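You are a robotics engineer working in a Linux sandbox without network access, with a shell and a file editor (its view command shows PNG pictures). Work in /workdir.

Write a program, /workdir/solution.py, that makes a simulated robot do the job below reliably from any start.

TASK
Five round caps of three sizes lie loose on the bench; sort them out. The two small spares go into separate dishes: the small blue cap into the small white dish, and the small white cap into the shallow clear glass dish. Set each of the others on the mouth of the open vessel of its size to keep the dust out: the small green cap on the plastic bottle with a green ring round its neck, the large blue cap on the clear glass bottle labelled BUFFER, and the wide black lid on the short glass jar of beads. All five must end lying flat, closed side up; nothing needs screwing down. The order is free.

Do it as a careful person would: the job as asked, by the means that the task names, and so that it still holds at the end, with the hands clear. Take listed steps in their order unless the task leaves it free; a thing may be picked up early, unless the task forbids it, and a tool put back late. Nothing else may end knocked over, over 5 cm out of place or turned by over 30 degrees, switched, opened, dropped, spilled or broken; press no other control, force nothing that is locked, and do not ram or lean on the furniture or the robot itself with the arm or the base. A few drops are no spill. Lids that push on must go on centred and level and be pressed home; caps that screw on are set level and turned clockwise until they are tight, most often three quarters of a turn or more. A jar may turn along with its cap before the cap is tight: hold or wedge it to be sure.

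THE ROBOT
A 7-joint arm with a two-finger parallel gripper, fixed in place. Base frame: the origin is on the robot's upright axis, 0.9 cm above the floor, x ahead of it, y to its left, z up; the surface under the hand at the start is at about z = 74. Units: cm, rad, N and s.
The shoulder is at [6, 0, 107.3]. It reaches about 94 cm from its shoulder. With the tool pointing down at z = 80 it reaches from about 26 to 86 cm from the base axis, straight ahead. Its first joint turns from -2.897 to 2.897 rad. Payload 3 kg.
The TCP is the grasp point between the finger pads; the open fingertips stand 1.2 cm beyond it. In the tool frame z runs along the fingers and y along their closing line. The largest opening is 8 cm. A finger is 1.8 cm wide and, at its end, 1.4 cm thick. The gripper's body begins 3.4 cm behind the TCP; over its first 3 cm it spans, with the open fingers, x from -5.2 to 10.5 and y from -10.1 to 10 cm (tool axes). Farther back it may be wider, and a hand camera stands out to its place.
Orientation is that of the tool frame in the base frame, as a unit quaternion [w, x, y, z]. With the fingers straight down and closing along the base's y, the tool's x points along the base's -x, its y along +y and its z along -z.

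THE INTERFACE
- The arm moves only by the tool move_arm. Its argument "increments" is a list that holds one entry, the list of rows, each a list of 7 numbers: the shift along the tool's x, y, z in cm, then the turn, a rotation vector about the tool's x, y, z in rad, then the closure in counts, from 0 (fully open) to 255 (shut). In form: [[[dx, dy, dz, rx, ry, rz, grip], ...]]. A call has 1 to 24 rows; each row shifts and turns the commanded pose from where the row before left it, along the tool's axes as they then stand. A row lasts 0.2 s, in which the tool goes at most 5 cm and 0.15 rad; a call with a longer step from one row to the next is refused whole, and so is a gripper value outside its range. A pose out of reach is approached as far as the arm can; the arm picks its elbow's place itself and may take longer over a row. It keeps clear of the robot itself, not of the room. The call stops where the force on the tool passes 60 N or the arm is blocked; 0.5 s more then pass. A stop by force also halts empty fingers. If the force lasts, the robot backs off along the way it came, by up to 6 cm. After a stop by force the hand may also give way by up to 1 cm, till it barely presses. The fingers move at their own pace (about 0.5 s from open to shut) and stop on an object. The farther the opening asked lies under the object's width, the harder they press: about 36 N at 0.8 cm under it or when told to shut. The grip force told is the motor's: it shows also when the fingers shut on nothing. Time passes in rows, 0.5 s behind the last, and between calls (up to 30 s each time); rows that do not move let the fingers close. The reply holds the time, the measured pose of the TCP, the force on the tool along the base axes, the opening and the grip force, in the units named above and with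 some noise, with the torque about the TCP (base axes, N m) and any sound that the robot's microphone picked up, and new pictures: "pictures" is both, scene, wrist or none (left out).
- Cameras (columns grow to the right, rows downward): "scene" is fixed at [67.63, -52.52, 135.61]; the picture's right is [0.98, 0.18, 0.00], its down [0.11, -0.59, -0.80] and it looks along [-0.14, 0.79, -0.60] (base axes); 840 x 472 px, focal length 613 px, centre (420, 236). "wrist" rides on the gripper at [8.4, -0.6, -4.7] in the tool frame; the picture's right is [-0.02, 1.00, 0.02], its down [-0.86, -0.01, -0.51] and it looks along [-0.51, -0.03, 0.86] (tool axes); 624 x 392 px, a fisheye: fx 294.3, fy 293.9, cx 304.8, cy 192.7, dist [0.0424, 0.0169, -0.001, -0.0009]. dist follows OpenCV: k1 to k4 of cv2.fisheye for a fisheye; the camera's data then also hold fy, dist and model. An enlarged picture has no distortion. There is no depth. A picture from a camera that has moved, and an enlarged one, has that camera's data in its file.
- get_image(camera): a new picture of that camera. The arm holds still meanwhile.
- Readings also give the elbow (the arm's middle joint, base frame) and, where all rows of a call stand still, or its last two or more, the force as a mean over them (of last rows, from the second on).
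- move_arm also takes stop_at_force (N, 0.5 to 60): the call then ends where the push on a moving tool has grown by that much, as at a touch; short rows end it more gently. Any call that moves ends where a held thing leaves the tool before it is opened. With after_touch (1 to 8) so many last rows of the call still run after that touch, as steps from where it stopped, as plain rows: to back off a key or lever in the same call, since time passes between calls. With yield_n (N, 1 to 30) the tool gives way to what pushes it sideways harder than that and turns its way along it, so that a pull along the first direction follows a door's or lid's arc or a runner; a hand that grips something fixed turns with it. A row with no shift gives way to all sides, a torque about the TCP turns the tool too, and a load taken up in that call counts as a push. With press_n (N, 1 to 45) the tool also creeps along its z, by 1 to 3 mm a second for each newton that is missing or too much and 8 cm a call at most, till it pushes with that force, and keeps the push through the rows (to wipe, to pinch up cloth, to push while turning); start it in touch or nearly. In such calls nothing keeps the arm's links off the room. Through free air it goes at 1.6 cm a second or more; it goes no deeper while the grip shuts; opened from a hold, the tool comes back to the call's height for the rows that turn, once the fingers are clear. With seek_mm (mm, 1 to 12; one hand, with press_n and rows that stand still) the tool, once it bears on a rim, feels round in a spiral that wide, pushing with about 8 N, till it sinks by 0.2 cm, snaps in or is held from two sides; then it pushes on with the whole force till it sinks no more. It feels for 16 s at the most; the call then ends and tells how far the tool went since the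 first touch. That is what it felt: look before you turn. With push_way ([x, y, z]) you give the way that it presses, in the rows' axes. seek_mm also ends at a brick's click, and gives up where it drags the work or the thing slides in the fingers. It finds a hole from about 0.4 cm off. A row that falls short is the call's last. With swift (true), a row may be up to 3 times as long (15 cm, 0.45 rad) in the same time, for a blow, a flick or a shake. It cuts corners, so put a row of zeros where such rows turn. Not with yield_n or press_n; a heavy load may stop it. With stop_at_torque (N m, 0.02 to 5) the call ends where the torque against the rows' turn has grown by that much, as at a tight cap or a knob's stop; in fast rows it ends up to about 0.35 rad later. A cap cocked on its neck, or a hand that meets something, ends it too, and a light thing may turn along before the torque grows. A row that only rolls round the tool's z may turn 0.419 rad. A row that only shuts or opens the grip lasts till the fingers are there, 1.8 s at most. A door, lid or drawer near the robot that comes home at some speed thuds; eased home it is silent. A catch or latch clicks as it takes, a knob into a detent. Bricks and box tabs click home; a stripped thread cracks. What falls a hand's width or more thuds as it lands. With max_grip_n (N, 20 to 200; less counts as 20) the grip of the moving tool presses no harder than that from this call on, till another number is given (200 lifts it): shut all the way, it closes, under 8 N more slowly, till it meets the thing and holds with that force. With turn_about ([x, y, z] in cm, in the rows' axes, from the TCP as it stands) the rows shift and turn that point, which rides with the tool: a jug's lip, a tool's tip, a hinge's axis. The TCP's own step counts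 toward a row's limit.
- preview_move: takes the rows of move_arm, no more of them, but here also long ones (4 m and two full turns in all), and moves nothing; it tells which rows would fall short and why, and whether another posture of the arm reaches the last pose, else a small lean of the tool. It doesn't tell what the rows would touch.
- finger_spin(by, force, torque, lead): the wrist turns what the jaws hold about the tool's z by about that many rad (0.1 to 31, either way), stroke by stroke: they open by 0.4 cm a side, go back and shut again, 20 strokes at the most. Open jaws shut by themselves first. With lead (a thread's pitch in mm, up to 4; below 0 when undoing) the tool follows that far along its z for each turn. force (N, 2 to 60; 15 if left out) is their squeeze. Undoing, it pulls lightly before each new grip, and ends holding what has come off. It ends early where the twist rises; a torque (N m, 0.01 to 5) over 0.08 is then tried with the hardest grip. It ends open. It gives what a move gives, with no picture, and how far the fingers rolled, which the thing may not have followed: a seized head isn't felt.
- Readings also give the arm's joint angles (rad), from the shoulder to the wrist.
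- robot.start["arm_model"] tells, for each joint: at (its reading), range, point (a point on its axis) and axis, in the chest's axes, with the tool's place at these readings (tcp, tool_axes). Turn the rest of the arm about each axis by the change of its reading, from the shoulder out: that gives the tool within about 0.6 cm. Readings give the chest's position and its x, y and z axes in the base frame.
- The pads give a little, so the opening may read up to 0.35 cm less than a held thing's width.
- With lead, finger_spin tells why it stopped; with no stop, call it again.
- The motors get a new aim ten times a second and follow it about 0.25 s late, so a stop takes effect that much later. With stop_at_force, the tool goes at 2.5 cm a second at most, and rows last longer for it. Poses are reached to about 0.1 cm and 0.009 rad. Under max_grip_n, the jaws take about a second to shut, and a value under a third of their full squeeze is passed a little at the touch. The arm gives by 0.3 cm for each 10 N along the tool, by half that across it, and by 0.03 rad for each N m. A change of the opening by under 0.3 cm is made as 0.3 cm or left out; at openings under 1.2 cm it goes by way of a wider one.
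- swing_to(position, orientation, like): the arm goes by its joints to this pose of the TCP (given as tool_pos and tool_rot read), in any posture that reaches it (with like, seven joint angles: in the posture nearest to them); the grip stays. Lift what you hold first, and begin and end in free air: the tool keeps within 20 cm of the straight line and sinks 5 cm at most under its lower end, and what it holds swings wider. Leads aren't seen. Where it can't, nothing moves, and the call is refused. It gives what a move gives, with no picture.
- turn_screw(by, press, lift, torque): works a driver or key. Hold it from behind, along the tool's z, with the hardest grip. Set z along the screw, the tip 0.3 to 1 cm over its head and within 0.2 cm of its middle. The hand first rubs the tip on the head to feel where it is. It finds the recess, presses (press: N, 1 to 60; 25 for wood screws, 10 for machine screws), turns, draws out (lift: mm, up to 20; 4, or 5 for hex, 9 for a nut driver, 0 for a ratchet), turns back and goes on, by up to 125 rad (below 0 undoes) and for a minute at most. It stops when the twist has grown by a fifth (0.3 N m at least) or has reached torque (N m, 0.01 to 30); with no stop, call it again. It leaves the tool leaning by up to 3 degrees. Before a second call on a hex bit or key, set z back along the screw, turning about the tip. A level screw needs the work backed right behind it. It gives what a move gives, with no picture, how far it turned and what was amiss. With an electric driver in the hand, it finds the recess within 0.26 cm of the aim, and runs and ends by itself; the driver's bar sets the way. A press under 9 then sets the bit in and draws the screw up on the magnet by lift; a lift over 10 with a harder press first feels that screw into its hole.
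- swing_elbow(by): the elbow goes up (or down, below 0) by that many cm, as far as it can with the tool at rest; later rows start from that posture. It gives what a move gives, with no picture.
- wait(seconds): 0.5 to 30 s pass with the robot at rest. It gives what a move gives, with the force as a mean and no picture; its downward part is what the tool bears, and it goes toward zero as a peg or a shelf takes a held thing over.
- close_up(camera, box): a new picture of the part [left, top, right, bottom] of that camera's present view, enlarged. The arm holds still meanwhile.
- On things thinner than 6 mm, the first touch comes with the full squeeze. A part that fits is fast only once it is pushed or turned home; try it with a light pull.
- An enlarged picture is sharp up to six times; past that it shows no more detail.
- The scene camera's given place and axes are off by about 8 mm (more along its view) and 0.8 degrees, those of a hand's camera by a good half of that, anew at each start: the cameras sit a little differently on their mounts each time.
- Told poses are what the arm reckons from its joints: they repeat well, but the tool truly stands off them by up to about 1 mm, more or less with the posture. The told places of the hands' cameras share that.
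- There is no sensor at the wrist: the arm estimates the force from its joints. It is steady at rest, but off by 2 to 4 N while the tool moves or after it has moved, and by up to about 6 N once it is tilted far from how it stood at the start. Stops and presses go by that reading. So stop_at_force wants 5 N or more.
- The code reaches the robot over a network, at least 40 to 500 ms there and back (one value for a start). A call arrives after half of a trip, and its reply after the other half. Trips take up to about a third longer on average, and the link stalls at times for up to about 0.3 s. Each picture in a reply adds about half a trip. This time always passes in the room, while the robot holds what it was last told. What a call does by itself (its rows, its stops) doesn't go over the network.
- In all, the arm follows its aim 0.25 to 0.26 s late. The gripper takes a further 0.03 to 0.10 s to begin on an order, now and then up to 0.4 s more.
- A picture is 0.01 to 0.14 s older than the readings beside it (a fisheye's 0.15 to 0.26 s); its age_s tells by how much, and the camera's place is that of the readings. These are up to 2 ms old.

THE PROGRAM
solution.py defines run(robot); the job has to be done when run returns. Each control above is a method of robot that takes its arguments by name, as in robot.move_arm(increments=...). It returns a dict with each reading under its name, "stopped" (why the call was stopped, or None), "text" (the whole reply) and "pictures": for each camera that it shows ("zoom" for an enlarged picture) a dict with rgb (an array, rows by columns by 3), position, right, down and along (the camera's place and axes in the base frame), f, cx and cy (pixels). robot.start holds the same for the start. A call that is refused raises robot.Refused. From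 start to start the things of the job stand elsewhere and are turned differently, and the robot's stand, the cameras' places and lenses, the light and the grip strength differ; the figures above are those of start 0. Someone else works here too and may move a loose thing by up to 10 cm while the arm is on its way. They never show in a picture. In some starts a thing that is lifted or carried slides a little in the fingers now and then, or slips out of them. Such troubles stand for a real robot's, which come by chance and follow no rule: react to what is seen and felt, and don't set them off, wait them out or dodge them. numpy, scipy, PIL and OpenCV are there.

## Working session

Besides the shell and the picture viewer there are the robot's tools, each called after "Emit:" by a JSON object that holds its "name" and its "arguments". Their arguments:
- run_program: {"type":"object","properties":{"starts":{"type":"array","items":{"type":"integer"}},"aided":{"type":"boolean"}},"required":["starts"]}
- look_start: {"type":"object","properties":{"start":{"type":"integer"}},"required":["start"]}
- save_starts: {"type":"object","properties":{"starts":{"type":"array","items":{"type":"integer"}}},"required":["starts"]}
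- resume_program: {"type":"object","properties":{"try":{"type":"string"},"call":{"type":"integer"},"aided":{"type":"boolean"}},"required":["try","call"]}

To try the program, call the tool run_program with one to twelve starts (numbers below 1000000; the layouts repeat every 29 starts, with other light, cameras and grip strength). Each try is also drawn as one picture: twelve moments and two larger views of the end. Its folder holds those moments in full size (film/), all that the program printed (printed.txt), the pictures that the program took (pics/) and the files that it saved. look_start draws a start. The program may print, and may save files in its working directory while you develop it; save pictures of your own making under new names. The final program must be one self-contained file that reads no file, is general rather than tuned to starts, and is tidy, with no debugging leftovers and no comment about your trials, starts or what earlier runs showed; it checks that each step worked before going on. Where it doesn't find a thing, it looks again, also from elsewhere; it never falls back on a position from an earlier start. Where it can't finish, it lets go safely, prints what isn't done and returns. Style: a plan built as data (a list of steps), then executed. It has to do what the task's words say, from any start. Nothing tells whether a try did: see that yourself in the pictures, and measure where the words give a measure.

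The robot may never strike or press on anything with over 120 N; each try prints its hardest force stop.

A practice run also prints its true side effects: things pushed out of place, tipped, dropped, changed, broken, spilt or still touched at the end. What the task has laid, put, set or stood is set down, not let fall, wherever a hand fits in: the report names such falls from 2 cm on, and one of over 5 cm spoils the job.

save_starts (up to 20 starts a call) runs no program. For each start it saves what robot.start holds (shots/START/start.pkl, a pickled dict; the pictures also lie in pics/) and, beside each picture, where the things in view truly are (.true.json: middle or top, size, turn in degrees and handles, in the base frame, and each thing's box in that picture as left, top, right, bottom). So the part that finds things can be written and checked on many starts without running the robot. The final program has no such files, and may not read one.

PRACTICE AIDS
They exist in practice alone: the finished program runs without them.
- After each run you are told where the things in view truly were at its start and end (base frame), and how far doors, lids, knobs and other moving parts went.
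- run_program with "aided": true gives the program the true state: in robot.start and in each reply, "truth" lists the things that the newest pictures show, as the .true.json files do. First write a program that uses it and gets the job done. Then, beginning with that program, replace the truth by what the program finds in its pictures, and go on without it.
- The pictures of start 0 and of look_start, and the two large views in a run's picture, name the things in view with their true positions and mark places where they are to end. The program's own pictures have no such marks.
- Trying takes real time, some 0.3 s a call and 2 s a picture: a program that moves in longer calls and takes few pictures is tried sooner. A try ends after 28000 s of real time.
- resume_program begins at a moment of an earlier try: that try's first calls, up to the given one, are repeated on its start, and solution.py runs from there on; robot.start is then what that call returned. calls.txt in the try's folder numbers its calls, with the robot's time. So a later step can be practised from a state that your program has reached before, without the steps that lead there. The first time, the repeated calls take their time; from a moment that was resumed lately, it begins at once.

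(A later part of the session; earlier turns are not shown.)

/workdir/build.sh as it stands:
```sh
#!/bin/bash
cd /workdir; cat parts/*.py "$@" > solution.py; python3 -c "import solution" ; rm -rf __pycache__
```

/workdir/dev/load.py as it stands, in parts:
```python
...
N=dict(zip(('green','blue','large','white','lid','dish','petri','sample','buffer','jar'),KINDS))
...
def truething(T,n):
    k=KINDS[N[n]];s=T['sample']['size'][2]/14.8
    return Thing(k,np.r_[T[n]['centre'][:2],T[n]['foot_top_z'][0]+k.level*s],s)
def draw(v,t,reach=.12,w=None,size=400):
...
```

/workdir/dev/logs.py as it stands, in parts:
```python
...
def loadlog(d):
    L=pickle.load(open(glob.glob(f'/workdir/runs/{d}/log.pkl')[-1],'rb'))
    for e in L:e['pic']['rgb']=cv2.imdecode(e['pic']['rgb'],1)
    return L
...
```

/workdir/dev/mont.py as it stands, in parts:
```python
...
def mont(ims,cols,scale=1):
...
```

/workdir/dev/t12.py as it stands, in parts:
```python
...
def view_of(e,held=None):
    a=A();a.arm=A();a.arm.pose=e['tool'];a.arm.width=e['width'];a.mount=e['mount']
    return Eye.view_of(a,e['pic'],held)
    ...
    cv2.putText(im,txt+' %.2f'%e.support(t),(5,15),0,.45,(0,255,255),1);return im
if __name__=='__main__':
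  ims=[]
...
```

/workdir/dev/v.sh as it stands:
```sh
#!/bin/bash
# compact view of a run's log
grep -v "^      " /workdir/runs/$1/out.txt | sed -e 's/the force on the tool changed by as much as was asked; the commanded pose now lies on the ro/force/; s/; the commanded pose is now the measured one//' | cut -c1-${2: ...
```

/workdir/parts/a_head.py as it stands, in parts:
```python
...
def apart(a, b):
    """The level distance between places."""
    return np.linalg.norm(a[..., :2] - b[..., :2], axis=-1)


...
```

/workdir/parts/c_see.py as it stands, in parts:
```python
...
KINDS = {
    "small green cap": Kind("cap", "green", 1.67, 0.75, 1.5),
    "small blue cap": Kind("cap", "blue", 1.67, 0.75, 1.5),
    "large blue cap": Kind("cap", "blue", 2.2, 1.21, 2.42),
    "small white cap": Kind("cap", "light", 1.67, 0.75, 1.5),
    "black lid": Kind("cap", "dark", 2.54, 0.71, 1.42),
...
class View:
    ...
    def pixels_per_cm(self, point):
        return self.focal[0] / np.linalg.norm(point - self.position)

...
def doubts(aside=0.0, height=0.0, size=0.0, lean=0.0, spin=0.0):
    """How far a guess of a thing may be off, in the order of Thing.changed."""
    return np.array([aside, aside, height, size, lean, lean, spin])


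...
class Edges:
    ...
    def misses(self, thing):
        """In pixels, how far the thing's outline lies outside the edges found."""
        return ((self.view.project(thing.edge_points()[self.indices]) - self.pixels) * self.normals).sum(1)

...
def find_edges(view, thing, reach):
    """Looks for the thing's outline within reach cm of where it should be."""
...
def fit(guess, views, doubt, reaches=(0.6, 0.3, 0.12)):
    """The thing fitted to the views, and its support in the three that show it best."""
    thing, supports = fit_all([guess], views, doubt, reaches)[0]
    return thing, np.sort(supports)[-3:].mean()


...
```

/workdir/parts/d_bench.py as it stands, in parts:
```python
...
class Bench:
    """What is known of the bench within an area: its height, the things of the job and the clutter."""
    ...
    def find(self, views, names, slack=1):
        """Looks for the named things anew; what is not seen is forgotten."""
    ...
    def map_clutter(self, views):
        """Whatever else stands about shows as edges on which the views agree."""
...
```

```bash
            self.arm.home_in(at_height(place, home.mouth + 0.2 + finger_drop(tilt)))
        else:
            self.seat(home)
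        self.let_go(may_retake=home.kind.form != "vessel")
        self.placed[name] = home_name
        self.travel(self.route(self.arm.position - LOOK_BACK * heading(yaw), yaw, tilt))

    def confirm(self, name, home_name):
        """Makes sure that a cap that was set down lies as it should."""
        self.free_hand()
        if name in self.placed and not self.lies_right(name, home_name):
            del self.placed[name]
            raise Trouble(f"the {name} is not seen to lie flat and closed side up at the {home_name}")

    def withdraw(self):
        """Brings the hand up and back, clear of everything."""
        self.free_hand()
        bearing, _ = self.model.polar(self.arm.position)
        self.travel(self.route(self.model.point_at(bearing, 48, self.bench.travel_height + 8), self.arm.yaw_and_tilt[0], 0.0))


# ---------------------------------------------------------------- the plan

GOALS = [("small blue cap", "white dish"), ("small white cap", "glass dish"), ("black lid", "bead jar"),
         ("large blue cap", "buffer bottle"), ("small green cap", "plastic bottle")]
MOST_ROUNDS = 9


def make_plan(goals):
    """The steps for these goals, each the name of a method of Job with its arguments."""
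    sorting = [(action, goal) for goal in goals for action in ("take", "put", "confirm")]
    review = [("confirm", goal) for goal in reversed(GOALS) if goal != goals[-1]]
    return [("survey", ())] + sorting + review + [("withdraw", ())]


def execute(plan, job):
    """Runs the steps; after one that fails, the others of its goal are left for the next round."""
    failed = []
    for action, goal in plan:
        try:
            if not goal or goal not in failed:
                getattr(job, action)(*goal)
        except (Trouble, job.arm.robot.Refused) as trouble:
            print(f"Step '{' '.join((action, *goal[:1]))}' failed: {trouble}")
            failed.append(goal)
            job.stale = True


def run(robot):
    job, goals = Job(robot), GOALS
    for _ in range(MOST_ROUNDS):
        execute(make_plan(goals), job)
        goals = [(cap, home) for cap, home in GOALS if cap not in job.placed]
        if not goals:
            print("All five caps are sorted.")
            return
    print("Not done: " + "; ".join(f"the {cap} is not on or in the {home}" for cap, home in goals))
EOF
cat > /tmp/e2.py <<'EOF'
import sys;sys.path.insert(0,'/workdir/dev')
from ed import sub
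sub('parts/d_bench.py','''    def find_height(self, views):''','''    def known(self, name):
        if name not in self.things:
            raise Trouble(f"the {name} is not to be found")
        return self.things[name]

    def is_covered(self, vessel):
        return any(thing.kind.form == "cap" and apart(thing.centre, vessel.centre) < 2 for thing in self.things.values())

    def find_height(self, views):''','def free_spots(self, model, but, count=8):','def free_spots(self, model, count=6):','spots + level * UP, but)','spots + level * UP)')
sub('dev/load.py',"'e_job'","'e_plan','f_job'")
s=open('/workdir/dev/tail.py').read().replace('grip[0]','grip.name')
open('/workdir/dev/tail.py','w').write(s)
sub('dev/tail.py',' level {np.degrees(j.level_tilt):.1f} w',' w',
'''_trace('choose_grip',lambda j,a,r:f'tilt {np.degrees(r[1]):.0f} mark {r[2].max():.2f} direct {r[3] is None}')''',
'''_ap=Planner.approach
def _appr(s,*a):
    t=_tm.process_time();r=_ap(s,*a);print(f'   approach bite {r.bite:.2f} tilt {np.degrees(r.tilt):.0f} mark {r.taking.max():.2f} {r.remedy} shift {r.shift} cpu {_tm.process_time()-t:.0f}');return r
Planner.approach=_appr
_tr=Job.travel
def _travel(s,route):
    if s.grip and len(route)>8:h=np.array([p[2] for p,_ in route])-s.bench.height;print(f'   carry rows {len(h)} mean {h.mean():.1f} max {h.max():.1f}')
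    _tr(s,route)
Job.travel=_travel''','''def best_fit(g,v,d):
    r=_bf(g,v,d)
    if _S['tag'].startswith(('confirm','check_grip','let_go'))''','''def best_fit(g,v,*d):
    r=_bf(g,v,*d);_S['sup']=r[1]
    if _S['tag'].startswith(('confirm','take'))''')
EOF
python3 /tmp/e2.py && cat > dev/t10.py <<'EOF'
exec(open('t7.py').read().split("if __name__")[0])
def setpose(j,p,A,w):
    x,y,z,q=Rotation.from_matrix(A).as_quat();j.arm.reply=dict(tool_pos=p,tool_rot=[q,x,y,z],width=w)
for s in range(int(sys.argv[1]),29,2):
    j,T=mkjob(s);o=f'{s:2d}';t0=time.process_time()
    for name,hn in GOALS:
        try:a=j.planner.approach(name,hn)
        except Trouble as e:o+=' | NONE';continue
        if a.remedy:o+=' | REMEDY';continue
        cap,home=j.bench.known(name),j.bench.known(hn);yaw=YAWS[a.taking.argmax()];tilt=a.tilt;A=tool_axes(yaw,tilt);g=grip_point(cap,a.bite,yaw,tilt)
        j.grip=Grip(name,j.bench.things.pop(name),(g,A));setpose(j,g+2*UP,A,2*cap.radius)
        j.arm.can_follow=lambda r:True;j.arm.follow=lambda r:setpose(j,*r[-1],2*cap.radius);j.check_vessels=lambda:0
        j.go_over(partial(j.tool_for,seated(cap,home).centre+a.shift),tilt,a.putting,home.sink+HOVER)
        P=np.array([p for p,_ in j.grip.trail])
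        o+=' | %2d %.1f %.1f%s n%d h%4.1f'%(np.degrees(tilt)+.1,a.taking.max(),a.putting.max(),'S' if a.shift.any() else ' ',len(P),(P[:,2]-g[2]).mean())
        j.grip=None;j.bench.things[name]=seated(cap,home)
    print(o,'%.0fs'%(time.process_time()-t0),flush=True)
EOF
cd dev; (python3 t10.py 0 > /tmp/a0.txt 2>&1 & python3 t10.py 1 > /tmp/a1.txt 2>&1; wait); sort -n /tmp/a0.txt /tmp/a1.txt
```

```text
 0 | 20 1.5 1.6  n13 h 4.8 | 20 1.6 1.6  n7 h 8.5 | 20 1.6 1.6  n9 h10.0 | 20 1.6 1.6  n14 h 9.8 | 20 1.6 1.6  n18 h 9.8 13s
 1 | 20 1.6 1.6  n13 h 6.4 | 50 1.5 0.7S n61 h10.5 | 20 1.6 1.6  n18 h 7.7 | 35 1.6 1.6  n84 h 7.5 | 20 1.6 1.6  n17 h12.6 16s
 2 | 20 1.5 1.6  n13 h 4.8 | 50 1.2 0.5S n18 h16.4 | 20 1.6 1.6  n12 h10.7 | 20 1.6 1.6  n12 h13.4 | 20 1.6 1.6  n12 h13.1 15s
 3 | 20 1.5 1.5  n35 h 9.3 | 20 1.5 1.6  n18 h 4.7 | 40 1.3 1.6  n8 h 9.8 | 20 1.6 1.6  n14 h13.0 | 20 1.6 1.6  n12 h12.3 13s
 4 | 20 1.6 1.6  n11 h 3.7 | 20 1.5 1.6  n41 h 6.0 | 20 1.5 1.5  n8 h 9.9 | 20 1.5 1.6  n15 h13.1 | 20 1.6 1.6  n20 h11.8 13s
 5 | 20 1.6 1.5  n8 h 3.4 | 20 1.5 1.6  n16 h 2.8 | 20 1.5 1.6  n8 h10.5 | 20 1.6 1.6  n13 h11.7 | 30 1.4 1.6  n20 h15.4 13s
 6 | 20 1.6 1.6  n12 h 3.8 | 20 1.6 1.6  n12 h 3.3 | 20 1.6 1.6  n13 h10.5 | 20 1.6 1.6  n13 h11.8 | 20 1.6 1.6  n15 h10.6 12s
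 7 | 20 1.5 1.6  n6 h 4.7 | 50 1.4 1.4  n16 h13.6 | 20 1.5 1.6  n15 h10.8 | 20 1.6 1.6  n48 h11.1 | 20 1.6 1.6  n12 h12.8 13s
 8 | 20 1.4 1.6  n15 h 7.2 | 20 1.5 1.6  n16 h10.2 | 40 1.0 1.6  n54 h13.0 | 20 1.5 1.6  n10 h13.2 | 20 1.6 1.6  n12 h14.2 13s
 9 | 20 1.6 1.6  n11 h 7.2 | 20 1.5 1.6  n14 h 9.3 | 20 1.5 1.6  n7 h 9.9 | 30 1.6 1.5  n65 h10.8 | 20 1.6 1.6  n11 h14.0 12s
10 | 20 1.6 1.6  n5 h 5.1 | 20 1.6 1.6  n9 h 5.4 | 20 1.6 1.6  n10 h10.5 | 20 1.5 1.6  n20 h10.9 | 20 1.6 1.6  n30 h11.2 12s
11 | 20 1.5 1.6  n8 h 9.6 | 20 1.6 1.6  n12 h 8.0 | 25 1.3 1.6  n15 h11.2 | 20 1.5 1.6  n11 h12.3 | 20 1.6 1.6  n16 h13.4 12s
12 | 20 1.6 1.6  n16 h 3.2 | 50 1.4 1.6  n69 h15.3 | 20 1.6 1.6  n11 h10.0 | 20 1.5 1.6  n16 h12.2 | 25 1.4 1.6  n17 h14.8 14s
13 | 20 1.5 1.6  n19 h 4.8 | 20 1.6 1.6  n20 h 3.9 | 20 1.6 1.6  n9 h 9.7 | 20 1.5 1.6  n16 h15.1 | 20 1.6 1.6  n14 h12.0 12s
14 | 20 0.8 1.5  n12 h10.5 | 20 1.5 1.6  n17 h 2.7 | 20 1.5 1.6  n8 h10.4 | 20 1.6 1.6  n12 h13.2 | 20 1.5 1.6  n20 h14.8 12s
15 | 20 1.5 1.6  n10 h 4.2 | 25 1.6 1.6  n28 h 2.4 | 20 1.6 1.6  n15 h10.0 | 20 1.5 1.6  n15 h14.2 | 45 1.6 1.6  n30 h 7.9 13s
16 | 20 1.6 1.6  n15 h 3.4 | 20 1.5 1.6  n15 h 5.0 | 20 1.5 1.6  n7 h 9.6 | 20 1.6 1.6  n16 h11.7 | 30 1.6 1.6  n78 h12.0 13s
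17 | 20 1.5 1.6  n12 h11.0 | 35 1.5 1.6  n66 h13.9 | 20 1.6 1.6  n13 h13.5 | 20 1.6 1.6  n17 h13.0 | 20 1.6 1.6  n18 h14.8 13s
18 | 20 1.6 1.6  n11 h 4.1 | 20 1.6 1.6  n12 h 3.6 | 20 0.9 1.6  n15 h14.0 | 20 1.5 1.6  n11 h13.5 | 20 1.5 1.6  n17 h14.6 13s
19 | 20 1.6 1.6  n11 h 2.9 | 35 1.5 1.4  n11 h11.2 | 20 1.5 1.6  n8 h10.5 | 20 1.6 1.6  n17 h 8.7 | 20 1.6 1.6  n17 h15.3 12s
20 | 20 1.3 1.6  n16 h 9.2 | 20 1.6 1.6  n11 h 3.2 | 20 1.5 1.5  n10 h 7.2 | 20 1.6 1.6  n12 h12.1 | 20 1.5 1.6  n18 h13.9 11s
21 | 20 1.5 1.6  n14 h 9.0 | 20 1.6 1.6  n17 h 2.9 | 20 1.5 1.6  n16 h10.0 | 20 1.6 1.6  n14 h10.3 | 20 1.5 1.6  n20 h13.5 12s
22 | 20 1.6 1.6  n11 h 3.6 | 20 1.6 1.6  n12 h 3.2 | 20 1.6 1.6  n9 h10.1 | 20 1.6 1.6  n46 h 6.8 | 20 1.6 1.6  n18 h13.5 12s
23 | 20 1.5 1.5  n10 h 5.5 | 20 1.6 1.6  n11 h 4.7 | 20 1.6 1.6  n17 h 9.7 | 20 1.6 1.6  n32 h16.3 | 20 1.6 1.6  n16 h14.1 13s
24 | 20 1.6 1.6  n11 h 8.6 | 20 1.6 1.6  n14 h 3.1 | 20 1.5 1.6  n19 h 8.4 | 20 1.6 1.6  n16 h13.6 | 20 1.5 1.6  n19 h15.0 12s
25 | 20 1.5 1.6  n17 h 5.7 | 20 1.6 1.6  n23 h 2.4 | 20 1.5 1.6  n19 h12.1 | 20 1.6 1.6  n11 h10.3 | 40 1.6 1.6  n21 h13.0 12s
26 | 12 1.2 1.6  n17 h 6.7 | 20 1.6 1.6  n14 h 3.5 | 20 1.5 1.6  n9 h10.2 | 20 1.5 1.6  n10 h13.2 | 20 1.6 1.6  n20 h13.4 12s
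27 | 20 1.6 1.6  n12 h 4.0 | 20 1.5 1.6  n7 h 4.2 | 20 1.4 1.6  n14 h11.1 | 20 1.4 1.6  n10 h13.0 | 30 1.3 1.6  n22 h14.9 13s
28 | 20 1.6 1.6  n8 h 3.0 | 20 1.6 1.5  n9 h 2.9 | 20 1.5 1.5  n12 h10.2 | 20 1.5 1.6  n12 h13.7 | 30 1.5 1.6  n14 h14.4 11s
```

```bash
cd /workdir && ./build.sh dev/tail.py && python3 -m pyflakes solution.py 2>/dev/null | head
```

```text
(no output)
```

Emit:
{"name": "run_program", "arguments": {"starts": [1,2,12,14,4,17], "aided": true}}

```text
start 1: the program ran to its end; ended at 438 s after 315 calls; force stops 0; side effects: none; picture: runs/018_start1/film.png
truly, at the start (base frame, cm): bottle cap middle [62.8, 32.2, 74.0], turned -46.0 degrees; weighing dish middle [70.1, 13.3, 74.4], turned 175.0 degrees; bottle cap middle [37.2, 60.1, 74.0], turned -27.0 degrees; petri dish middle [49.9, 76.2, 73.9], turned 144.0 degrees; bottle cap middle [48.2, 51.3, 74.0], turned -40.0 degrees; sample bottle middle [27.6, 64.5, 80.6], turned -26.0 degrees; cap middle [46.8, 39.2, 74.5], turned -85.0 degrees; lab bottle middle [62.6, 69.7, 79.5], turned -171.0 degrees; jar lid middle [58.0, 40.5, 74.0], turned -56.0 degrees; bead jar middle [79.7, 22.1, 77.6], turned -166.0 degrees
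truly, at the end (base frame, cm): bottle cap middle [70.1, 13.2, 74.4], turned -55.0 degrees; weighing dish middle [70.1, 13.3, 74.4], turned 175.0 degrees; bottle cap middle [50.9, 75.1, 74.4], turned -152.0 degrees; petri dish middle [49.9, 76.2, 73.9], turned 144.0 degrees; bottle cap middle [27.6, 64.5, 87.7], turned -19.0 degrees; sample bottle middle [27.6, 64.5, 80.6], turned -27.0 degrees; cap middle [62.6, 69.7, 85.6], turned -46.0 degrees; lab bottle middle [62.6, 69.7, 79.5], turned -171.0 degrees; jar lid middle [79.7, 22.2, 81.8], turned -68.0 degrees; bead jar middle [79.7, 22.2, 77.6], turned -165.0 degrees; conical flask middle [79.2, 36.2, 79.9], turned -35.0 degrees
truly, parts that move: top bench drawer slides from 0 (shut) to 439 (open) mm: 0 at the start, 0 to 0 on the way, 0 at the end; stirrer plate stir dial turns from 0 (shut) to 180 (open) degrees: 0 at the start, 0 to 0 on the way, 0 at the end; stirrer plate heat dial turns from 270 (shut) to 0 (open) degrees: 270 at the start, 270 to 270 on the way, 270 at the end; dial turns from 0 (shut) to 355 (open) degrees: 0 at the start, 0 to 0 on the way, 0 at the end; lab balance tare button slides from 0 (shut) to 2 (open) mm: -0 at the start, -0 to -0 on the way, -0 at the end; lab balance side door slides from 0 (shut) to 100 (open) mm: 0 at the start, 0 to 0 on the way, 0 at the end
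All five caps are sorted.

start 2: the program ran to its end; ended at 472 s after 313 calls; force stops 0; side effects: none; picture: runs/018_start2/film.png
truly, at the start (base frame, cm): bottle cap middle [58.3, -20.3, 85.0], turned -111.0 degrees; weighing dish middle [63.8, -15.0, 85.3], turned -23.0 degrees; bottle cap middle [61.6, 25.6, 85.0], turned -149.0 degrees; petri dish middle [83.4, 44.8, 84.8], turned 178.0 degrees; bottle cap middle [59.3, 19.0, 85.0], turned -117.0 degrees; sample bottle middle [70.4, 34.0, 92.4], turned 157.0 degrees; cap middle [60.4, 8.6, 85.5], turned -52.0 degrees; lab bottle middle [76.9, 10.5, 91.2], turned -109.0 degrees; jar lid middle [53.8, -8.0, 84.9], turned -100.0 degrees; bead jar middle [69.5, -4.5, 89.0], turned 151.0 degrees
truly, at the end (base frame, cm): bottle cap middle [63.9, -15.0, 85.4], turned -52.0 degrees; weighing dish middle [63.8, -15.0, 85.3], turned -23.0 degrees; bottle cap middle [82.3, 46.0, 85.4], turned -143.0 degrees; petri dish middle [83.4, 44.8, 84.8], turned 178.0 degrees; bottle cap middle [70.4, 34.0, 100.5], turned -108.0 degrees; sample bottle middle [70.4, 34.0, 92.4], turned 157.0 degrees; cap middle [76.9, 10.5, 98.1], turned -51.0 degrees; lab bottle middle [76.9, 10.5, 91.2], turned -109.0 degrees; jar lid middle [69.6, -4.4, 93.7], turned -58.0 degrees; bead jar middle [69.6, -4.4, 89.0], turned 151.0 degrees; conical flask middle [77.6, -19.2, 92.2], turned -86.0 degrees; lab beaker middle [81.8, -4.4, 89.3], turned -53.0 degrees
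truly, parts that move: stirrer plate stir dial turns from 0 (shut) to 180 (open) degrees: 0 at the start, 0 to 0 on the way, 0 at the end; stirrer plate heat dial turns from 270 (shut) to 0 (open) degrees: 270 at the start, 270 to 270 on the way, 270 at the end; lab balance tare button slides from 0 (shut) to 2 (open) mm: -0 at the start, -0 to -0 on the way, -0 at the end; lab balance side door slides from 0 (shut) to 113 (open) mm: 0 at the start, 0 to 0 on the way, 0 at the end
All five caps are sorted.

start 12: the program ran to its end; ended at 809 s after 577 calls; force stops 0; side effects: none; picture: runs/018_start12/film.png
truly, at the start (base frame, cm): bottle cap middle [43.6, 28.0, 83.2], turned 8.0 degrees; weighing dish middle [68.9, 12.3, 83.6], turned -133.0 degrees; bottle cap middle [14.8, 49.0, 83.2], turned -21.0 degrees; petri dish middle [10.4, 81.6, 83.1], turned -21.0 degrees; bottle cap middle [25.0, 43.5, 83.2], turned -66.0 degrees; sample bottle middle [3.0, 63.2, 90.6], turned -102.0 degrees; cap middle [23.8, 34.9, 83.8], turned -31.0 degrees; lab bottle middle [13.5, 57.5, 89.5], turned -38.0 degrees; jar lid middle [34.4, 36.7, 83.2], turned -34.0 degrees; bead jar middle [26.3, 51.7, 87.2], turned 22.0 degrees; lab beaker middle [39.1, 56.3, 87.5], turned 89.0 degrees
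truly, at the end (base frame, cm): bottle cap middle [68.9, 12.1, 83.7], turned -21.0 degrees; weighing dish middle [68.9, 12.3, 83.6], turned -133.0 degrees; bottle cap middle [10.4, 81.8, 83.7], turned 78.0 degrees; petri dish middle [10.4, 81.6, 83.1], turned -21.0 degrees; bottle cap middle [3.0, 63.3, 98.6], turned -11.0 degrees; sample bottle middle [3.0, 63.3, 90.6], turned -102.0 degrees; cap middle [13.5, 57.4, 96.3], turned -77.0 degrees; lab bottle middle [13.5, 57.4, 89.5], turned -38.0 degrees; jar lid middle [26.3, 51.6, 92.0], turned -19.0 degrees; bead jar middle [26.3, 51.6, 87.2], turned 23.0 degrees; conical flask middle [80.1, 27.3, 90.3], turned -59.0 degrees; conical flask middle [58.5, 41.8, 90.3], turned 22.0 degrees; conical flask middle [73.1, 36.8, 90.3], turned -24.0 degrees; stirring rod middle [82.7, 13.9, 82.8], turned -36.0 degrees
truly, parts that move: top bench drawer slides from 0 (shut) to 493 (open) mm: 0 at the start, 0 to 0 on the way, 0 at the end; stirrer plate heat dial turns from 270 (shut) to 0 (open) degrees: 270 at the start, 270 to 270 on the way, 270 at the end; lab balance tare button slides from 0 (shut) to 2 (open) mm: -0 at the start, -0 to -0 on the way, -0 at the end; stirrer plate stir dial turns from 0 (shut) to 180 (open) degrees: 0 at the start, 0 to 0 on the way, 0 at the end; burette stopcock turns from 0 (shut) to 90 (open) degrees: 0 at the start, 0 to 0 on the way, 0 at the end; dial turns from 0 (shut) to 355 (open) degrees: 0 at the start, 0 to 0 on the way, 0 at the end; second bench drawer slides from 0 (shut) to 493 (open) mm: 0 at the start, 0 to 0 on the way, 0 at the end; lab balance side door slides from 0 (shut) to 112 (open) mm: 0 at the start, 0 to 0 on the way, 0 at the end
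Step 'put small white cap' failed: the glass dish is no longer where it was seen
All five caps are sorted.

start 14: the program ran to its end; ended at 656 s after 519 calls; force stops 0; side effects: none; picture: runs/018_start14/film.png
truly, at the start (base frame, cm): bottle cap middle [61.2, 31.1, 84.5], turned -56.0 degrees; weighing dish middle [75.4, 40.5, 84.9], turned 65.0 degrees; bottle cap middle [19.8, 38.7, 84.5], turned 55.0 degrees; petri dish middle [0.0, 69.2, 84.4], turned -148.0 degrees; bottle cap middle [27.3, 42.2, 84.5], turned -55.0 degrees; sample bottle middle [21.5, 72.4, 91.9], turned -95.0 degrees; cap middle [37.4, 31.7, 85.0], turned -37.0 degrees; lab bottle middle [36.3, 47.0, 90.7], turned -37.0 degrees; jar lid middle [49.5, 38.9, 84.5], turned -17.0 degrees; bead jar middle [63.4, 38.7, 88.5], turned 151.0 degrees
truly, at the end (base frame, cm): bottle cap middle [75.4, 40.6, 84.9], turned 157.0 degrees; weighing dish middle [75.4, 40.5, 84.9], turned 65.0 degrees; bottle cap middle [0.0, 69.2, 84.9], turned 87.0 degrees; petri dish middle [0.0, 69.2, 84.4], turned -148.0 degrees; bottle cap middle [21.5, 72.3, 99.9], turned -37.0 degrees; sample bottle middle [21.5, 72.3, 91.9], turned -95.0 degrees; cap middle [36.3, 47.1, 97.5], turned -27.0 degrees; lab bottle middle [36.3, 47.1, 90.7], turned -37.0 degrees; jar lid middle [63.5, 38.7, 93.2], turned -26.0 degrees; bead jar middle [63.5, 38.7, 88.5], turned 151.0 degrees
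truly, parts that move: stirrer plate heat dial turns from 270 (shut) to 0 (open) degrees: 270 at the start, 270 to 270 on the way, 270 at the end; stirrer plate stir dial turns from 0 (shut) to 180 (open) degrees: 0 at the start, 0 to 0 on the way, 0 at the end; lab balance side door slides from 0 (shut) to 112 (open) mm: 0 at the start, 0 to 0 on the way, 0 at the end; lab balance tare button slides from 0 (shut) to 2 (open) mm: -0 at the start, -0 to -0 on the way, -0 at the end
Step 'put small white cap' failed: stopped in row 8: the held thing left the tool; the commanded pose is now the measured one
All five caps are sorted.

start 4: the program ran to its end; ended at 444 s after 316 calls; force stops 0; side effects: none; picture: runs/018_start4/film.png
truly, at the start (base frame, cm): bottle cap middle [58.7, -22.4, 77.2], turned -57.0 degrees; weighing dish middle [54.6, -40.8, 77.6], turned 6.0 degrees; bottle cap middle [62.1, 22.9, 77.2], turned -35.0 degrees; petri dish middle [65.8, 32.7, 77.1], turned -95.0 degrees; bottle cap middle [59.8, 13.2, 77.2], turned -76.0 degrees; sample bottle middle [79.3, 32.9, 83.9], turned 85.0 degrees; cap middle [56.6, -2.1, 77.7], turned -38.0 degrees; lab bottle middle [71.2, 2.1, 82.9], turned 169.0 degrees; jar lid middle [59.7, -10.3, 77.1], turned -54.0 degrees; bead jar middle [70.1, -7.7, 80.8], turned -70.0 degrees
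truly, at the end (base frame, cm): bottle cap middle [54.6, -40.9, 77.6], turned -76.0 degrees; weighing dish middle [54.6, -40.8, 77.6], turned 6.0 degrees; bottle cap middle [65.8, 32.7, 77.6], turned 175.0 degrees; petri dish middle [65.9, 32.7, 77.1], turned -95.0 degrees; bottle cap middle [79.3, 33.0, 91.2], turned -42.0 degrees; sample bottle middle [79.3, 33.0, 83.9], turned 85.0 degrees; cap middle [71.3, 2.0, 89.0], turned -50.0 degrees; lab bottle middle [71.3, 2.0, 82.9], turned 169.0 degrees; jar lid middle [70.0, -7.7, 85.1], turned -70.0 degrees; bead jar middle [70.0, -7.7, 80.8], turned -71.0 degrees
truly, parts that move: top bench drawer slides from 0 (shut) to 449 (open) mm: 0 at the start, 0 to 0 on the way, 0 at the end; stirrer plate heat dial turns from 270 (shut) to 0 (open) degrees: 270 at the start, 270 to 270 on the way, 270 at the end; stirrer plate stir dial turns from 0 (shut) to 180 (open) degrees: 0 at the start, 0 to 0 on the way, 0 at the end; lab balance tare button slides from 0 (shut) to 2 (open) mm: -0 at the start, -0 to -0 on the way, -0 at the end; dial turns from 0 (shut) to 355 (open) degrees: 0 at the start, 0 to 0 on the way, 0 at the end
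All five caps are sorted.

start 17: the program ran to its end; ended at 515 s after 358 calls; force stops 0; side effects: none; picture: runs/018_start17/film.png
truly, at the start (base frame, cm): bottle cap middle [48.0, 29.0, 86.3], turned -46.0 degrees; weighing dish middle [67.1, 12.8, 86.7], turned 128.0 degrees; bottle cap middle [24.2, 62.8, 86.3], turned 14.0 degrees; petri dish middle [1.0, 88.5, 86.2], turned 177.0 degrees; bottle cap middle [31.6, 55.9, 86.3], turned -18.0 degrees; sample bottle middle [9.4, 57.8, 94.0], turned 50.0 degrees; cap middle [31.1, 44.3, 86.9], turned -2.0 degrees; lab bottle middle [55.6, 39.6, 92.8], turned 93.0 degrees; jar lid middle [40.7, 35.3, 86.3], turned 2.0 degrees; bead jar middle [58.4, 23.5, 90.5], turned 41.0 degrees; lab beaker middle [57.3, 55.5, 91.0], turned -1.0 degrees
truly, at the end (base frame, cm): bottle cap middle [67.0, 12.8, 86.8], turned 126.0 degrees; weighing dish middle [67.1, 12.8, 86.7], turned 128.0 degrees; bottle cap middle [1.0, 88.4, 86.8], turned -91.0 degrees; petri dish middle [1.0, 88.5, 86.2], turned 177.0 degrees; bottle cap middle [9.3, 57.6, 102.3], turned 6.0 degrees; sample bottle middle [9.3, 57.6, 94.0], turned 49.0 degrees; cap middle [55.7, 39.6, 99.8], turned -35.0 degrees; lab bottle middle [55.7, 39.6, 92.8], turned 93.0 degrees; jar lid middle [58.5, 23.6, 95.4], turned -158.0 degrees; bead jar middle [58.5, 23.6, 90.5], turned 41.0 degrees
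truly, parts that move: top bench drawer slides from 0 (shut) to 511 (open) mm: 0 at the start, 0 to 0 on the way, 0 at the end; stirrer plate stir dial turns from 0 (shut) to 180 (open) degrees: 0 at the start, 0 to 0 on the way, 0 at the end; stirrer plate heat dial turns from 270 (shut) to 0 (open) degrees: 270 at the start, 270 to 270 on the way, 270 at the end; dial turns from 0 (shut) to 355 (open) degrees: 0 at the start, 0 to 0 on the way, 0 at the end
All five caps are sorted.
```

```bash
cd /workdir && dev/v.sh 018_start12 170 | sed -n 18,42p; grep -n "petri" runs/018_start12/out.txt | tail -8 | cut -c1-170; echo; for s in 1 2 12 14 4 17; do echo -n "$s: "; grep -hE "feel|clings" runs/018_start$s/out.txt | awk '/feel/{printf "f%s ",$3} /clings/{printf "c%s ",$4}'; echo; done; grep -h "pinpoint" runs/018_*/out.txt | awk '{n=$2; match($0,/sup \[[^]]*\]/); print n, substr($0,RSTART+5,RLENGTH-6)}' | awk '{if($2<0.85 || (NF>2 && $3<0.6)) printf "%s; ", $0}'; echo; grep -h -A1 "^confirm" runs/018_*/out.txt | awk '/^confirm/{n=$2} /best_fit/{if($(NF-2)<0.9||$NF>1.5) print n,$0}'
```

```text
   pinpoint blue [47.06 24.4  83.18] s=1.104 lean=0.0 err [-0.04  0.  ] z -0.02 tilt 0 sup [1.   0.99] pic 33 hollow 0.52
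   check_grip blue [47.02 24.47 85.21] s=1.104 lean=0.2 err [0.02 0.07] z 0.01 tilt 0 local [-0.33  0.01  1.25] w 3.6 sup 1.00 pic 34
put blue dish | t=192 call 137 pic 35
   carry rows 17 mean 7.2 max 9.8
   go_over roll 1.15 tilt 20 mark 1.54
   pinpoint dish [68.86 12.36 84.68] s=1.101 lean=0.0 err [-0.04  0.06] z -0.11 tilt 0 sup [1.] pic 36
   pinpoint dish [68.86 12.36 84.67] s=1.102 lean=0.0 err [-0.04  0.06] z -0.12 tilt 0 sup [0.99 0.93] pic 37
   check_grip blue [68.88 12.36 88.7 ] s=1.104 lean=0.4 err [-0.02  0.06] z -0.00 tilt 0 local [-0.34 -0.    1.23] w 3.6 sup 0.98 pic 38
   clings False sup 0.10 truth {'centre': [68.9, 12.1, 83.7], 'tilt': 0}
   let_go at [68.95 12.31 90.46]
confirm blue dish | t=215 call 157 pic 40
   best_fit [ 0.01 -0.23 -0.12] lean 0.6 sup 1.00 hollow 0.31
take white petri | t=218 call 160 pic 41
   approach bite 1.40 tilt 50 mark 1.35 None shift [0. 0. 0.] cpu 2
   go_over roll -2.51 tilt 50 mark 1.35
   pinpoint white [14.75 49.04 83.24] s=1.107 lean=0.0 err [-0.05  0.04] z 0.04 tilt 0 sup [0.92] pic 42 hollow 0.42
   pinpoint white [14.79 49.07 82.99] s=1.122 lean=0.0 err [-0.01  0.07] z -0.21 tilt 0 sup [0.9  0.96] pic 43 hollow 0.61
   check_grip white [14.75 49.08 85.06] s=1.122 lean=0.2 err [-0.05 -0.02] z -0.24 tilt 0 local [-0.42 -0.01  0.77] w 3.62 sup 0.93 pic 44
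put white petri | t=256 call 180 pic 45
   carry rows 74 mean 17.7 max 22.8
   go_over roll 2.02 tilt 50 mark 1.48
   pinpoint petri [10.32 81.66 83.68] s=1.085 lean=0.0 err [-0.08  0.06] z -0.16 tilt 0 sup [1.] pic 46
Step 'put small white cap' failed: the glass dish is no longer where it was seen
take lid jar | t=284 call 193 pic 48
   STOP stopped in row 16: the force on the tool changed by as much as was asked; the commanded pose now lies on the r [14.56, 48.78, 83.89] [0.6, 0.8, -1.5] 3.62
49:   pinpoint petri [10.32 81.66 83.68] s=1.085 lean=0.0 err [-0.08  0.06] z -0.16 tilt 0 sup [1.] pic 46
63:      petri [10.38 81.65 83.73] s=1.138 lean=0.0 err [-0.02  0.05] z -0.11 tilt 0
137:      petri [10.37 81.67 83.71] s=1.138 lean=0.0 err [-0.03  0.07] z -0.13 tilt 0
138:take white petri | t=691 call 515 pic 124
144:put white petri | t=732 call 535 pic 128
147:   pinpoint petri [10.34 81.67 83.66] s=1.086 lean=0.0 err [-0.06  0.07] z -0.19 tilt 0 sup [1.] pic 129
148:   pinpoint petri [10.35 81.67 83.71] s=1.084 lean=0.0 err [-0.05  0.07] z -0.13 tilt 0 sup [1.   0.26] pic 130
154:confirm white petri | t=774 call 559 pic 133

1: c0.16 c0.39 f0.75 c0.35 f1.29 c0.23 f0.79 c0.30 
2: c0.37 c0.45 f0.90 c0.39 f1.56 c0.17 f1.05 c0.19 
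12: f1.11 c0.07 c0.10 f1.53 c0.35 f0.92 c0.33 f1.51 c0.17 f0.86 c0.48 f1.20 c0.42 
14: c0.19 f0.87 c0.44 f1.39 c0.09 f1.04 c0.22 f1.02 c0.39 
4: c0.16 f1.02 c0.34 f0.80 c0.26 f1.48 c0.21 f0.85 c0.34 
17: f0.99 c0.31 c0.10 f1.02 c0.38 f0.69 c0.34 f1.47 c0.19 f0.91 c0.33 
buffer 0.99 0.  ; blue 0.79 0.61; white 0.8  0.97; petri 1.   0.26; petri 1.   0.41; blue 0.58 1.  ; petri 1.   0.47; petri 0.75; buffer 0.94 0.58; 
white    best_fit [ 0.97 -1.12  0.03] lean 2.5 sup 0.89 hollow 0.53
white    best_fit [-1.1  1.1  0.1] lean 1.9 sup 0.85 hollow 0.22
blue    best_fit [ 0.07  0.07 -0.02] lean 1.0 sup 0.83 hollow 0.34
```

```bash
cd /workdir && dev/v.sh 018_start12 170 | sed -n 1,17p;  dev/v.sh 018_start17 170 | sed -n 1,12p; cd dev; cat > m.py <<'EOF'
exec(open('t12.py').read().split("if __name__")[0])
# usage: m.py run:pic[:name] ...
ims=[];C={}
for a in sys.argv[1:]:
    d,i,*n=a.split(':')
    if d not in C:C[d]=loadlog(d)
    e=C[d][int(i)];im=e['pic']['rgb'][...,::-1].copy();k=380/im.shape[0];im=cv2.resize(im,None,fx=k,fy=k,interpolation=cv2.INTER_AREA)
    if n:
        v=view_of(e);t=truething(e['T'],n[0]);E=find_edges(v,t,.2);im[cv2.resize(v.usable,im.shape[1::-1])<.5,2]=160
        for p,m in zip(E.pixels,E.misses(t)):cv2.circle(im,tuple(int(x) for x in p*k),2,(0,255,0) if abs(m)<.1*v.pixels_per_cm(t.centre) else (0,0,255),-1)
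    cv2.putText(im,a,(5,15),0,.5,(0,255,255),1);ims.append(im)
cv2.imwrite('m1.png',mont(ims,min(len(ims),4 if max(i.shape[1] for i in ims)<450 else 2)))
EOF
grep -nE "pinpoint (petri|buffer|blue).*sup \[(0\.[0-7]|.* 0\.[0-5 ])" ../runs/018_*/out.txt | cut -c1-170; python3 m.py 018_start12:46:petri 018_start12:47:petri 018_start12:43:white 018_start12:130:petri
```

```text
   survey mount [ 0.72  0.49 -0.86] [-0.52  0.1   0.3 ] bench 82.41 scale 1.103 missing []
take blue dish | t=95 call 87 pic 24
   approach bite 1.40 tilt 20 mark 1.59 lay_aside shift None cpu 3
   go_over roll 0.86 tilt 20 mark 1.59
   pinpoint blue [43.54 28.05 83.77] s=1.029 lean=28.4 err [-0.06  0.05] z 0.57 tilt 0 sup [0.88] pic 25 hollow 0.28
   pinpoint blue [43.54 28.05 83.79] s=1.026 lean=28.0 err [-0.06  0.05] z 0.59 tilt 0 sup [0.79 0.61] pic 26 hollow 0.27
   check_grip blue [43.53 28.04 85.75] s=1.026 lean=28.0 err [0.03 0.04] z 0.55 tilt 0 local [-0.24  0.    1.11] w 3.56 sup 0.59 pic 27
lay_aside  | t=144 call 105 pic 28
   go_over roll 1.10 tilt 20 mark 1.64
   check_grip blue [47.09 24.37 85.36] s=1.026 lean=27.8 err [-0.01 -0.03] z 0.56 tilt 0 local [-0.24  0.    1.11] w 3.56 sup 0.53 pic 29
   STOP stopped in row 12: the force on the tool changed by as much as was asked; the commanded pose now lies on the r [47.18, 24.33, 84.93] [0.4, -1.1, -1.2] 3.56
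   feel True 1.11
   clings False sup 0.07 truth {'centre': [47.1, 24.4, 83.2], 'tilt': 0}
   let_go at [47.16 24.33 88.99]
   approach bite 0.55 tilt 20 mark 1.64 None shift [0. 0. 0.] cpu 3
   go_over roll 1.30 tilt 20 mark 1.64
   pinpoint blue [47.06 24.4  83.24] s=1.101 lean=0.0 err [-0.04  0.  ] z 0.04 tilt 0 sup [1.] pic 32 hollow 0.58
   survey mount [ 0.43  0.34 -0.51] [-0.63  0.09 -0.26] bench 85.47 scale 1.141 missing []
take blue dish | t=89 call 87 pic 24
   approach bite 1.40 tilt 50 mark 0.90 lay_aside shift None cpu 3
   go_over roll -2.40 tilt 50 mark 0.90
   pinpoint blue [47.9  29.13 86.37] s=1.120 lean=0.0 err [-0.1   0.13] z 0.07 tilt 0 sup [0.89] pic 25 hollow 0.35
   pinpoint blue [47.94 29.09 86.45] s=1.136 lean=0.0 err [-0.06  0.09] z 0.15 tilt 0 sup [0.58 1.  ] pic 26 hollow 0.47
   check_grip blue [47.9  29.04 88.42] s=1.136 lean=0.0 err [-0.1   0.14] z 0.12 tilt 0 local [-0.5   0.02  0.81] w 3.74 sup 1.00 pic 27
lay_aside  | t=145 call 106 pic 28
   carry rows 37 mean 13.8 max 20.4
   go_over roll -1.69 tilt 50 mark 1.57
   check_grip blue [13.52 75.62 87.88] s=1.136 lean=0.4 err [-0.18  0.02] z 0.08 tilt 0 local [-0.5   0.05  0.85] w 3.74 sup 1.00 pic 29
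   STOP stopped in row 12: the force on the tool changed by as much as was asked; the commanded pose now lies on the r [13.14, 75.6, 87.37] [-1.4, -0.3, 2.8] 3.74
../runs/018_start1/out.txt:15:   pinpoint blue [62.78 32.17 74.03] s=0.980 lean=0.0 err [-0.02 -0.03] z 0.03 tilt 0 sup [0.99] pic 25 hollow 0.35
../runs/018_start1/out.txt:16:   pinpoint blue [62.78 32.17 74.  ] s=0.981 lean=0.0 err [-0.02 -0.03] z -0.00 tilt 0 sup [1.  0.9] pic 26 hollow 0.43
../runs/018_start1/out.txt:72:   pinpoint buffer [62.61 69.66 85.8 ] s=0.987 lean=0.0 err [ 0.01 -0.04] z -0.06 tilt 0 sup [0.99 0.  ] pic 60
../runs/018_start12/out.txt:15:   pinpoint blue [43.54 28.05 83.77] s=1.029 lean=28.4 err [-0.06  0.05] z 0.57 tilt 0 sup [0.88] pic 25 hollow 0.28
../runs/018_start12/out.txt:16:   pinpoint blue [43.54 28.05 83.79] s=1.026 lean=28.0 err [-0.06  0.05] z 0.59 tilt 0 sup [0.79 0.61] pic 26 hollow 0.27
../runs/018_start12/out.txt:27:   pinpoint blue [47.06 24.4  83.24] s=1.101 lean=0.0 err [-0.04  0.  ] z 0.04 tilt 0 sup [1.] pic 32 hollow 0.58
../runs/018_start12/out.txt:28:   pinpoint blue [47.06 24.4  83.18] s=1.104 lean=0.0 err [-0.04  0.  ] z -0.02 tilt 0 sup [1.   0.99] pic 33 hollow 0.52
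../runs/018_start12/out.txt:148:   pinpoint petri [10.35 81.67 83.71] s=1.084 lean=0.0 err [-0.05  0.07] z -0.13 tilt 0 sup [1.   0.26] pic 130
../runs/018_start14/out.txt:15:   pinpoint blue [61.24 31.12 84.59] s=1.098 lean=0.0 err [0.04 0.02] z 0.09 tilt 0 sup [1.] pic 25 hollow 0.59
../runs/018_start14/out.txt:16:   pinpoint blue [61.24 31.12 84.48] s=1.103 lean=0.0 err [0.04 0.02] z -0.02 tilt 0 sup [0.99 0.97] pic 26 hollow 0.52
../runs/018_start14/out.txt:131:   pinpoint petri [ 0.04 69.19 84.98] s=1.085 lean=0.0 err [ 0.04 -0.01] z -0.06 tilt 0 sup [1.   0.41] pic 119
../runs/018_start17/out.txt:15:   pinpoint blue [47.9  29.13 86.37] s=1.120 lean=0.0 err [-0.1   0.13] z 0.07 tilt 0 sup [0.89] pic 25 hollow 0.35
../runs/018_start17/out.txt:16:   pinpoint blue [47.94 29.09 86.45] s=1.136 lean=0.0 err [-0.06  0.09] z 0.15 tilt 0 sup [0.58 1.  ] pic 26 hollow 0.47
../runs/018_start17/out.txt:28:   pinpoint blue [13.48 75.63 86.33] s=1.146 lean=0.0 err [-0.22  0.03] z 0.03 tilt 0 sup [1.] pic 32 hollow 0.40
../runs/018_start17/out.txt:29:   pinpoint blue [13.48 75.63 86.29] s=1.148 lean=0.0 err [-0.22  0.03] z -0.01 tilt 0 sup [1.   0.96] pic 33 hollow 0.46
../runs/018_start17/out.txt:51:   pinpoint petri [ 0.77 88.45 86.79] s=1.138 lean=0.0 err [-0.23 -0.05] z -0.15 tilt 0 sup [1.   0.47] pic 47
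../runs/018_start2/out.txt:15:   pinpoint blue [ 58.36 -20.18  85.05] s=1.109 lean=0.0 err [0.06 0.12] z 0.05 tilt 0 sup [1.] pic 25 hollow 0.45
../runs/018_start2/out.txt:37:   pinpoint petri [83.39 44.95 85.59] s=1.101 lean=0.0 err [-0.01  0.15] z 0.04 tilt 0 sup [0.75] pic 39
../runs/018_start2/out.txt:72:   pinpoint buffer [76.83 10.5  98.39] s=1.113 lean=0.0 err [-0.07 -0.  ] z 0.02 tilt 0 sup [0.94 0.58] pic 60
../runs/018_start4/out.txt:15:   pinpoint blue [ 58.69 -22.36  77.25] s=1.003 lean=0.0 err [-0.01  0.04] z 0.05 tilt 0 sup [1.] pic 25 hollow 0.38
```

View /workdir/dev/m1.png

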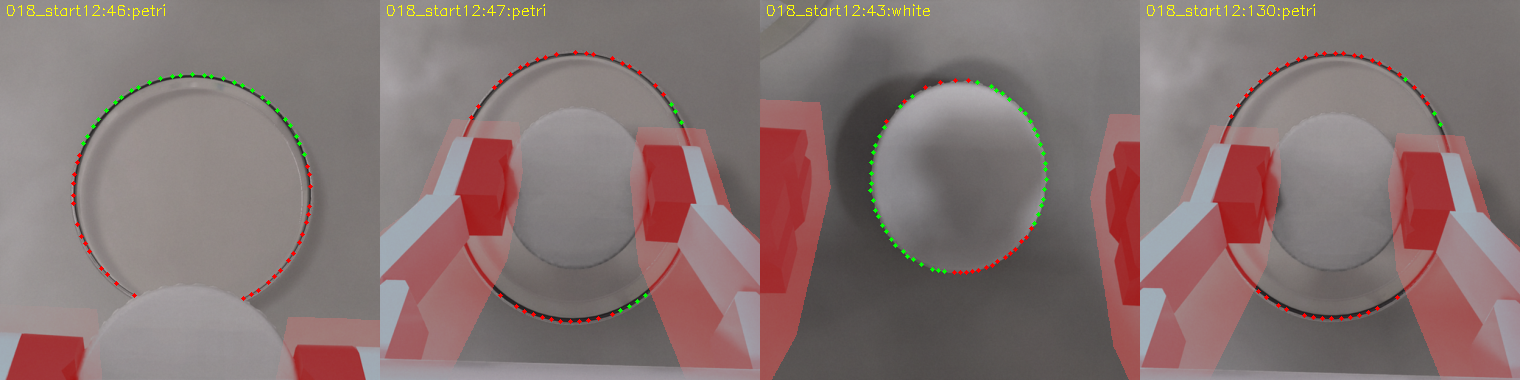

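```bash
cd /workdir/dev && cat > t13.py <<'EOF'
exec(open('t12.py').read().split("if __name__")[0])
def surveys(d):
    L=loadlog(d);i=0
    while i<len(L):
        if L[i]['tag'].startswith('survey'):
            k=i
            while k<len(L) and L[k]['tag'].startswith('survey'):k+=1
            m=L[min(k,len(L)-1)]['mount'].copy()
            yield [view_of(dict(e,mount=m)) for e in L[i:k][:22]],L[k-1]['T']
            i=k
        i+=1
def mkbench(T):
    P=np.array([T[n]['centre'][:2] for n in N]);b=Bench(np.array([P.min(0)-25,P.max(0)+25]),104)
    b.height=T['sample']['foot_top_z'][0];b.scale=T['sample']['size'][2]/14.8;return b
def cmap(b,T,txt):
    H=(b.clutter==0).sum(0);im=cv2.applyColorMap((H*10).clip(0,255).astype(np.uint8),cv2.COLORMAP_JET);im=cv2.resize(im,None,fx=3,fy=3,interpolation=0)
    for n,t in T.items():cv2.circle(im,tuple(int(x) for x in (t['centre'][:2]-b.area[0])*3+1),int(t['size'][0]*1.5),(255,255,255) if n in N else (255,0,255),1)
    cv2.putText(im,txt,(5,15),0,.5,(255,255,255),1);return im
if __name__=='__main__':
  ims=[];_fa=fit_askew
  def fit_askew(g,v,base,s):
    r=_fa(g,v,base,s);print('  askew',g[0].kind.colour,len(g),'flat sup %.2f foot %.2f s %.2f'%(fit(g[0],v,doubts(.01),(.12,))[1],g[0].foot-base,g[0].scale/s),'lean %.0f sup %.2f'%(np.degrees(r[0].lean),r[1]));return r
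  for d in sys.argv[1:]:
    for V,T in list(surveys(d))[:2]:
        b=mkbench(T);b.find(V,list(KINDS))
        print(d,' '.join('%s:%s'%(n,'%.1f/%.2f'%(apart(b.things[N[n]].centre,np.array(T[n]['centre'])),fit(b.things[N[n]],V,doubts(.01),(.12,))[1]) if N[n] in b.things else 'NONE') for n in N),flush=True)
        b.map_clutter(V);ims.append(cmap(b,T,d))
  cv2.imwrite('m1.png',mont(ims,4))
EOF
python3 t13.py 018_start12 018_start17 018_start14 018_start1 018_start2 018_start4; sed -n 1,11p ../runs/018_start12/out.txt | cut -c1-120
```

```text
  askew blue 1 flat sup 0.83 foot 0.07 s 0.97 lean 6 sup 0.86
018_start12 green:0.0/0.85 blue:0.1/0.83 large:0.1/0.94 white:0.1/1.00 lid:0.1/1.00 dish:0.1/1.00 petri:0.1/0.98 sample:0.1/0.96 buffer:0.0/0.98 jar:0.1/0.99
018_start12 green:0.0/0.89 blue:0.0/0.88 large:0.0/0.92 white:0.0/1.00 lid:0.1/1.00 dish:0.1/0.94 petri:0.1/0.99 sample:0.1/1.00 buffer:0.0/1.00 jar:0.1/0.98
018_start17 green:0.2/0.93 blue:0.2/0.89 large:0.1/0.96 white:0.1/1.00 lid:0.2/1.00 dish:0.1/1.00 petri:0.2/0.98 sample:0.1/0.99 buffer:0.2/1.00 jar:0.1/0.98
018_start14 green:0.1/0.97 blue:0.0/0.95 large:0.0/0.97 white:0.1/0.99 lid:0.1/0.98 dish:0.1/1.00 petri:0.0/1.00 sample:0.0/0.97 buffer:0.1/0.99 jar:0.0/0.99
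018_start14 green:0.1/0.94 blue:0.0/0.90 large:0.0/0.98 white:0.1/0.99 lid:0.1/1.00 dish:0.0/0.95 petri:0.0/1.00 sample:0.1/0.98 buffer:0.1/0.99 jar:0.0/0.99
018_start1 green:0.1/0.97 blue:0.1/1.00 large:0.1/0.99 white:0.1/1.00 lid:0.1/1.00 dish:0.1/1.00 petri:0.1/0.99 sample:0.0/0.99 buffer:0.0/0.98 jar:0.0/1.00
  askew blue 1 flat sup 0.83 foot 0.10 s 0.97 lean 8 sup 0.83
018_start2 green:0.1/0.94 blue:0.2/0.83 large:0.1/0.98 white:0.0/1.00 lid:0.2/1.00 dish:0.1/1.00 petri:0.1/0.97 sample:0.0/0.97 buffer:0.1/1.00 jar:0.1/0.98
018_start4 green:0.1/0.98 blue:0.1/0.98 large:0.1/0.98 white:0.1/1.00 lid:0.1/0.99 dish:0.1/0.93 petri:0.1/0.99 sample:0.1/0.99 buffer:0.1/1.00 jar:0.1/1.00
   survey mount [ 0.72  0.49 -0.86] [-0.52  0.1   0.3 ] bench 82.41 scale 1.103 missing []
      green [24.99 43.49 83.31] s=1.065 lean=0.0 err [-0.01 -0.01] z 0.11 tilt 0
      blue [43.52 28.07 83.76] s=1.023 lean=29.8 err [-0.08  0.07] z 0.56 tilt 0
      large [23.76 34.93 83.78] s=1.093 lean=0.0 err [-0.04  0.03] z -0.02 tilt 0
      white [14.77 49.09 83.23] s=1.098 lean=0.0 err [-0.03  0.09] z 0.03 tilt 0
      lid [34.39 36.81 83.18] s=1.103 lean=0.0 err [-0.01  0.11] z -0.02 tilt 0
      dish [68.82 12.37 84.69] s=1.109 lean=0.0 err [-0.08  0.07] z -0.10 tilt 0
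      petri [10.37 81.67 83.74] s=1.141 lean=0.0 err [-0.03  0.07] z -0.10 tilt 0
      sample [ 2.92 63.26 97.09] s=1.112 lean=0.0 err [-0.08  0.06] z -0.01 tilt 0
      buffer [13.46 57.51 96.5 ] s=1.103 lean=0.0 err [-0.04  0.01] z -0.07 tilt 0
      jar [26.21 51.71 90.42] s=1.105 lean=0.0 err [-0.09  0.01] z -0.07 tilt 0
```

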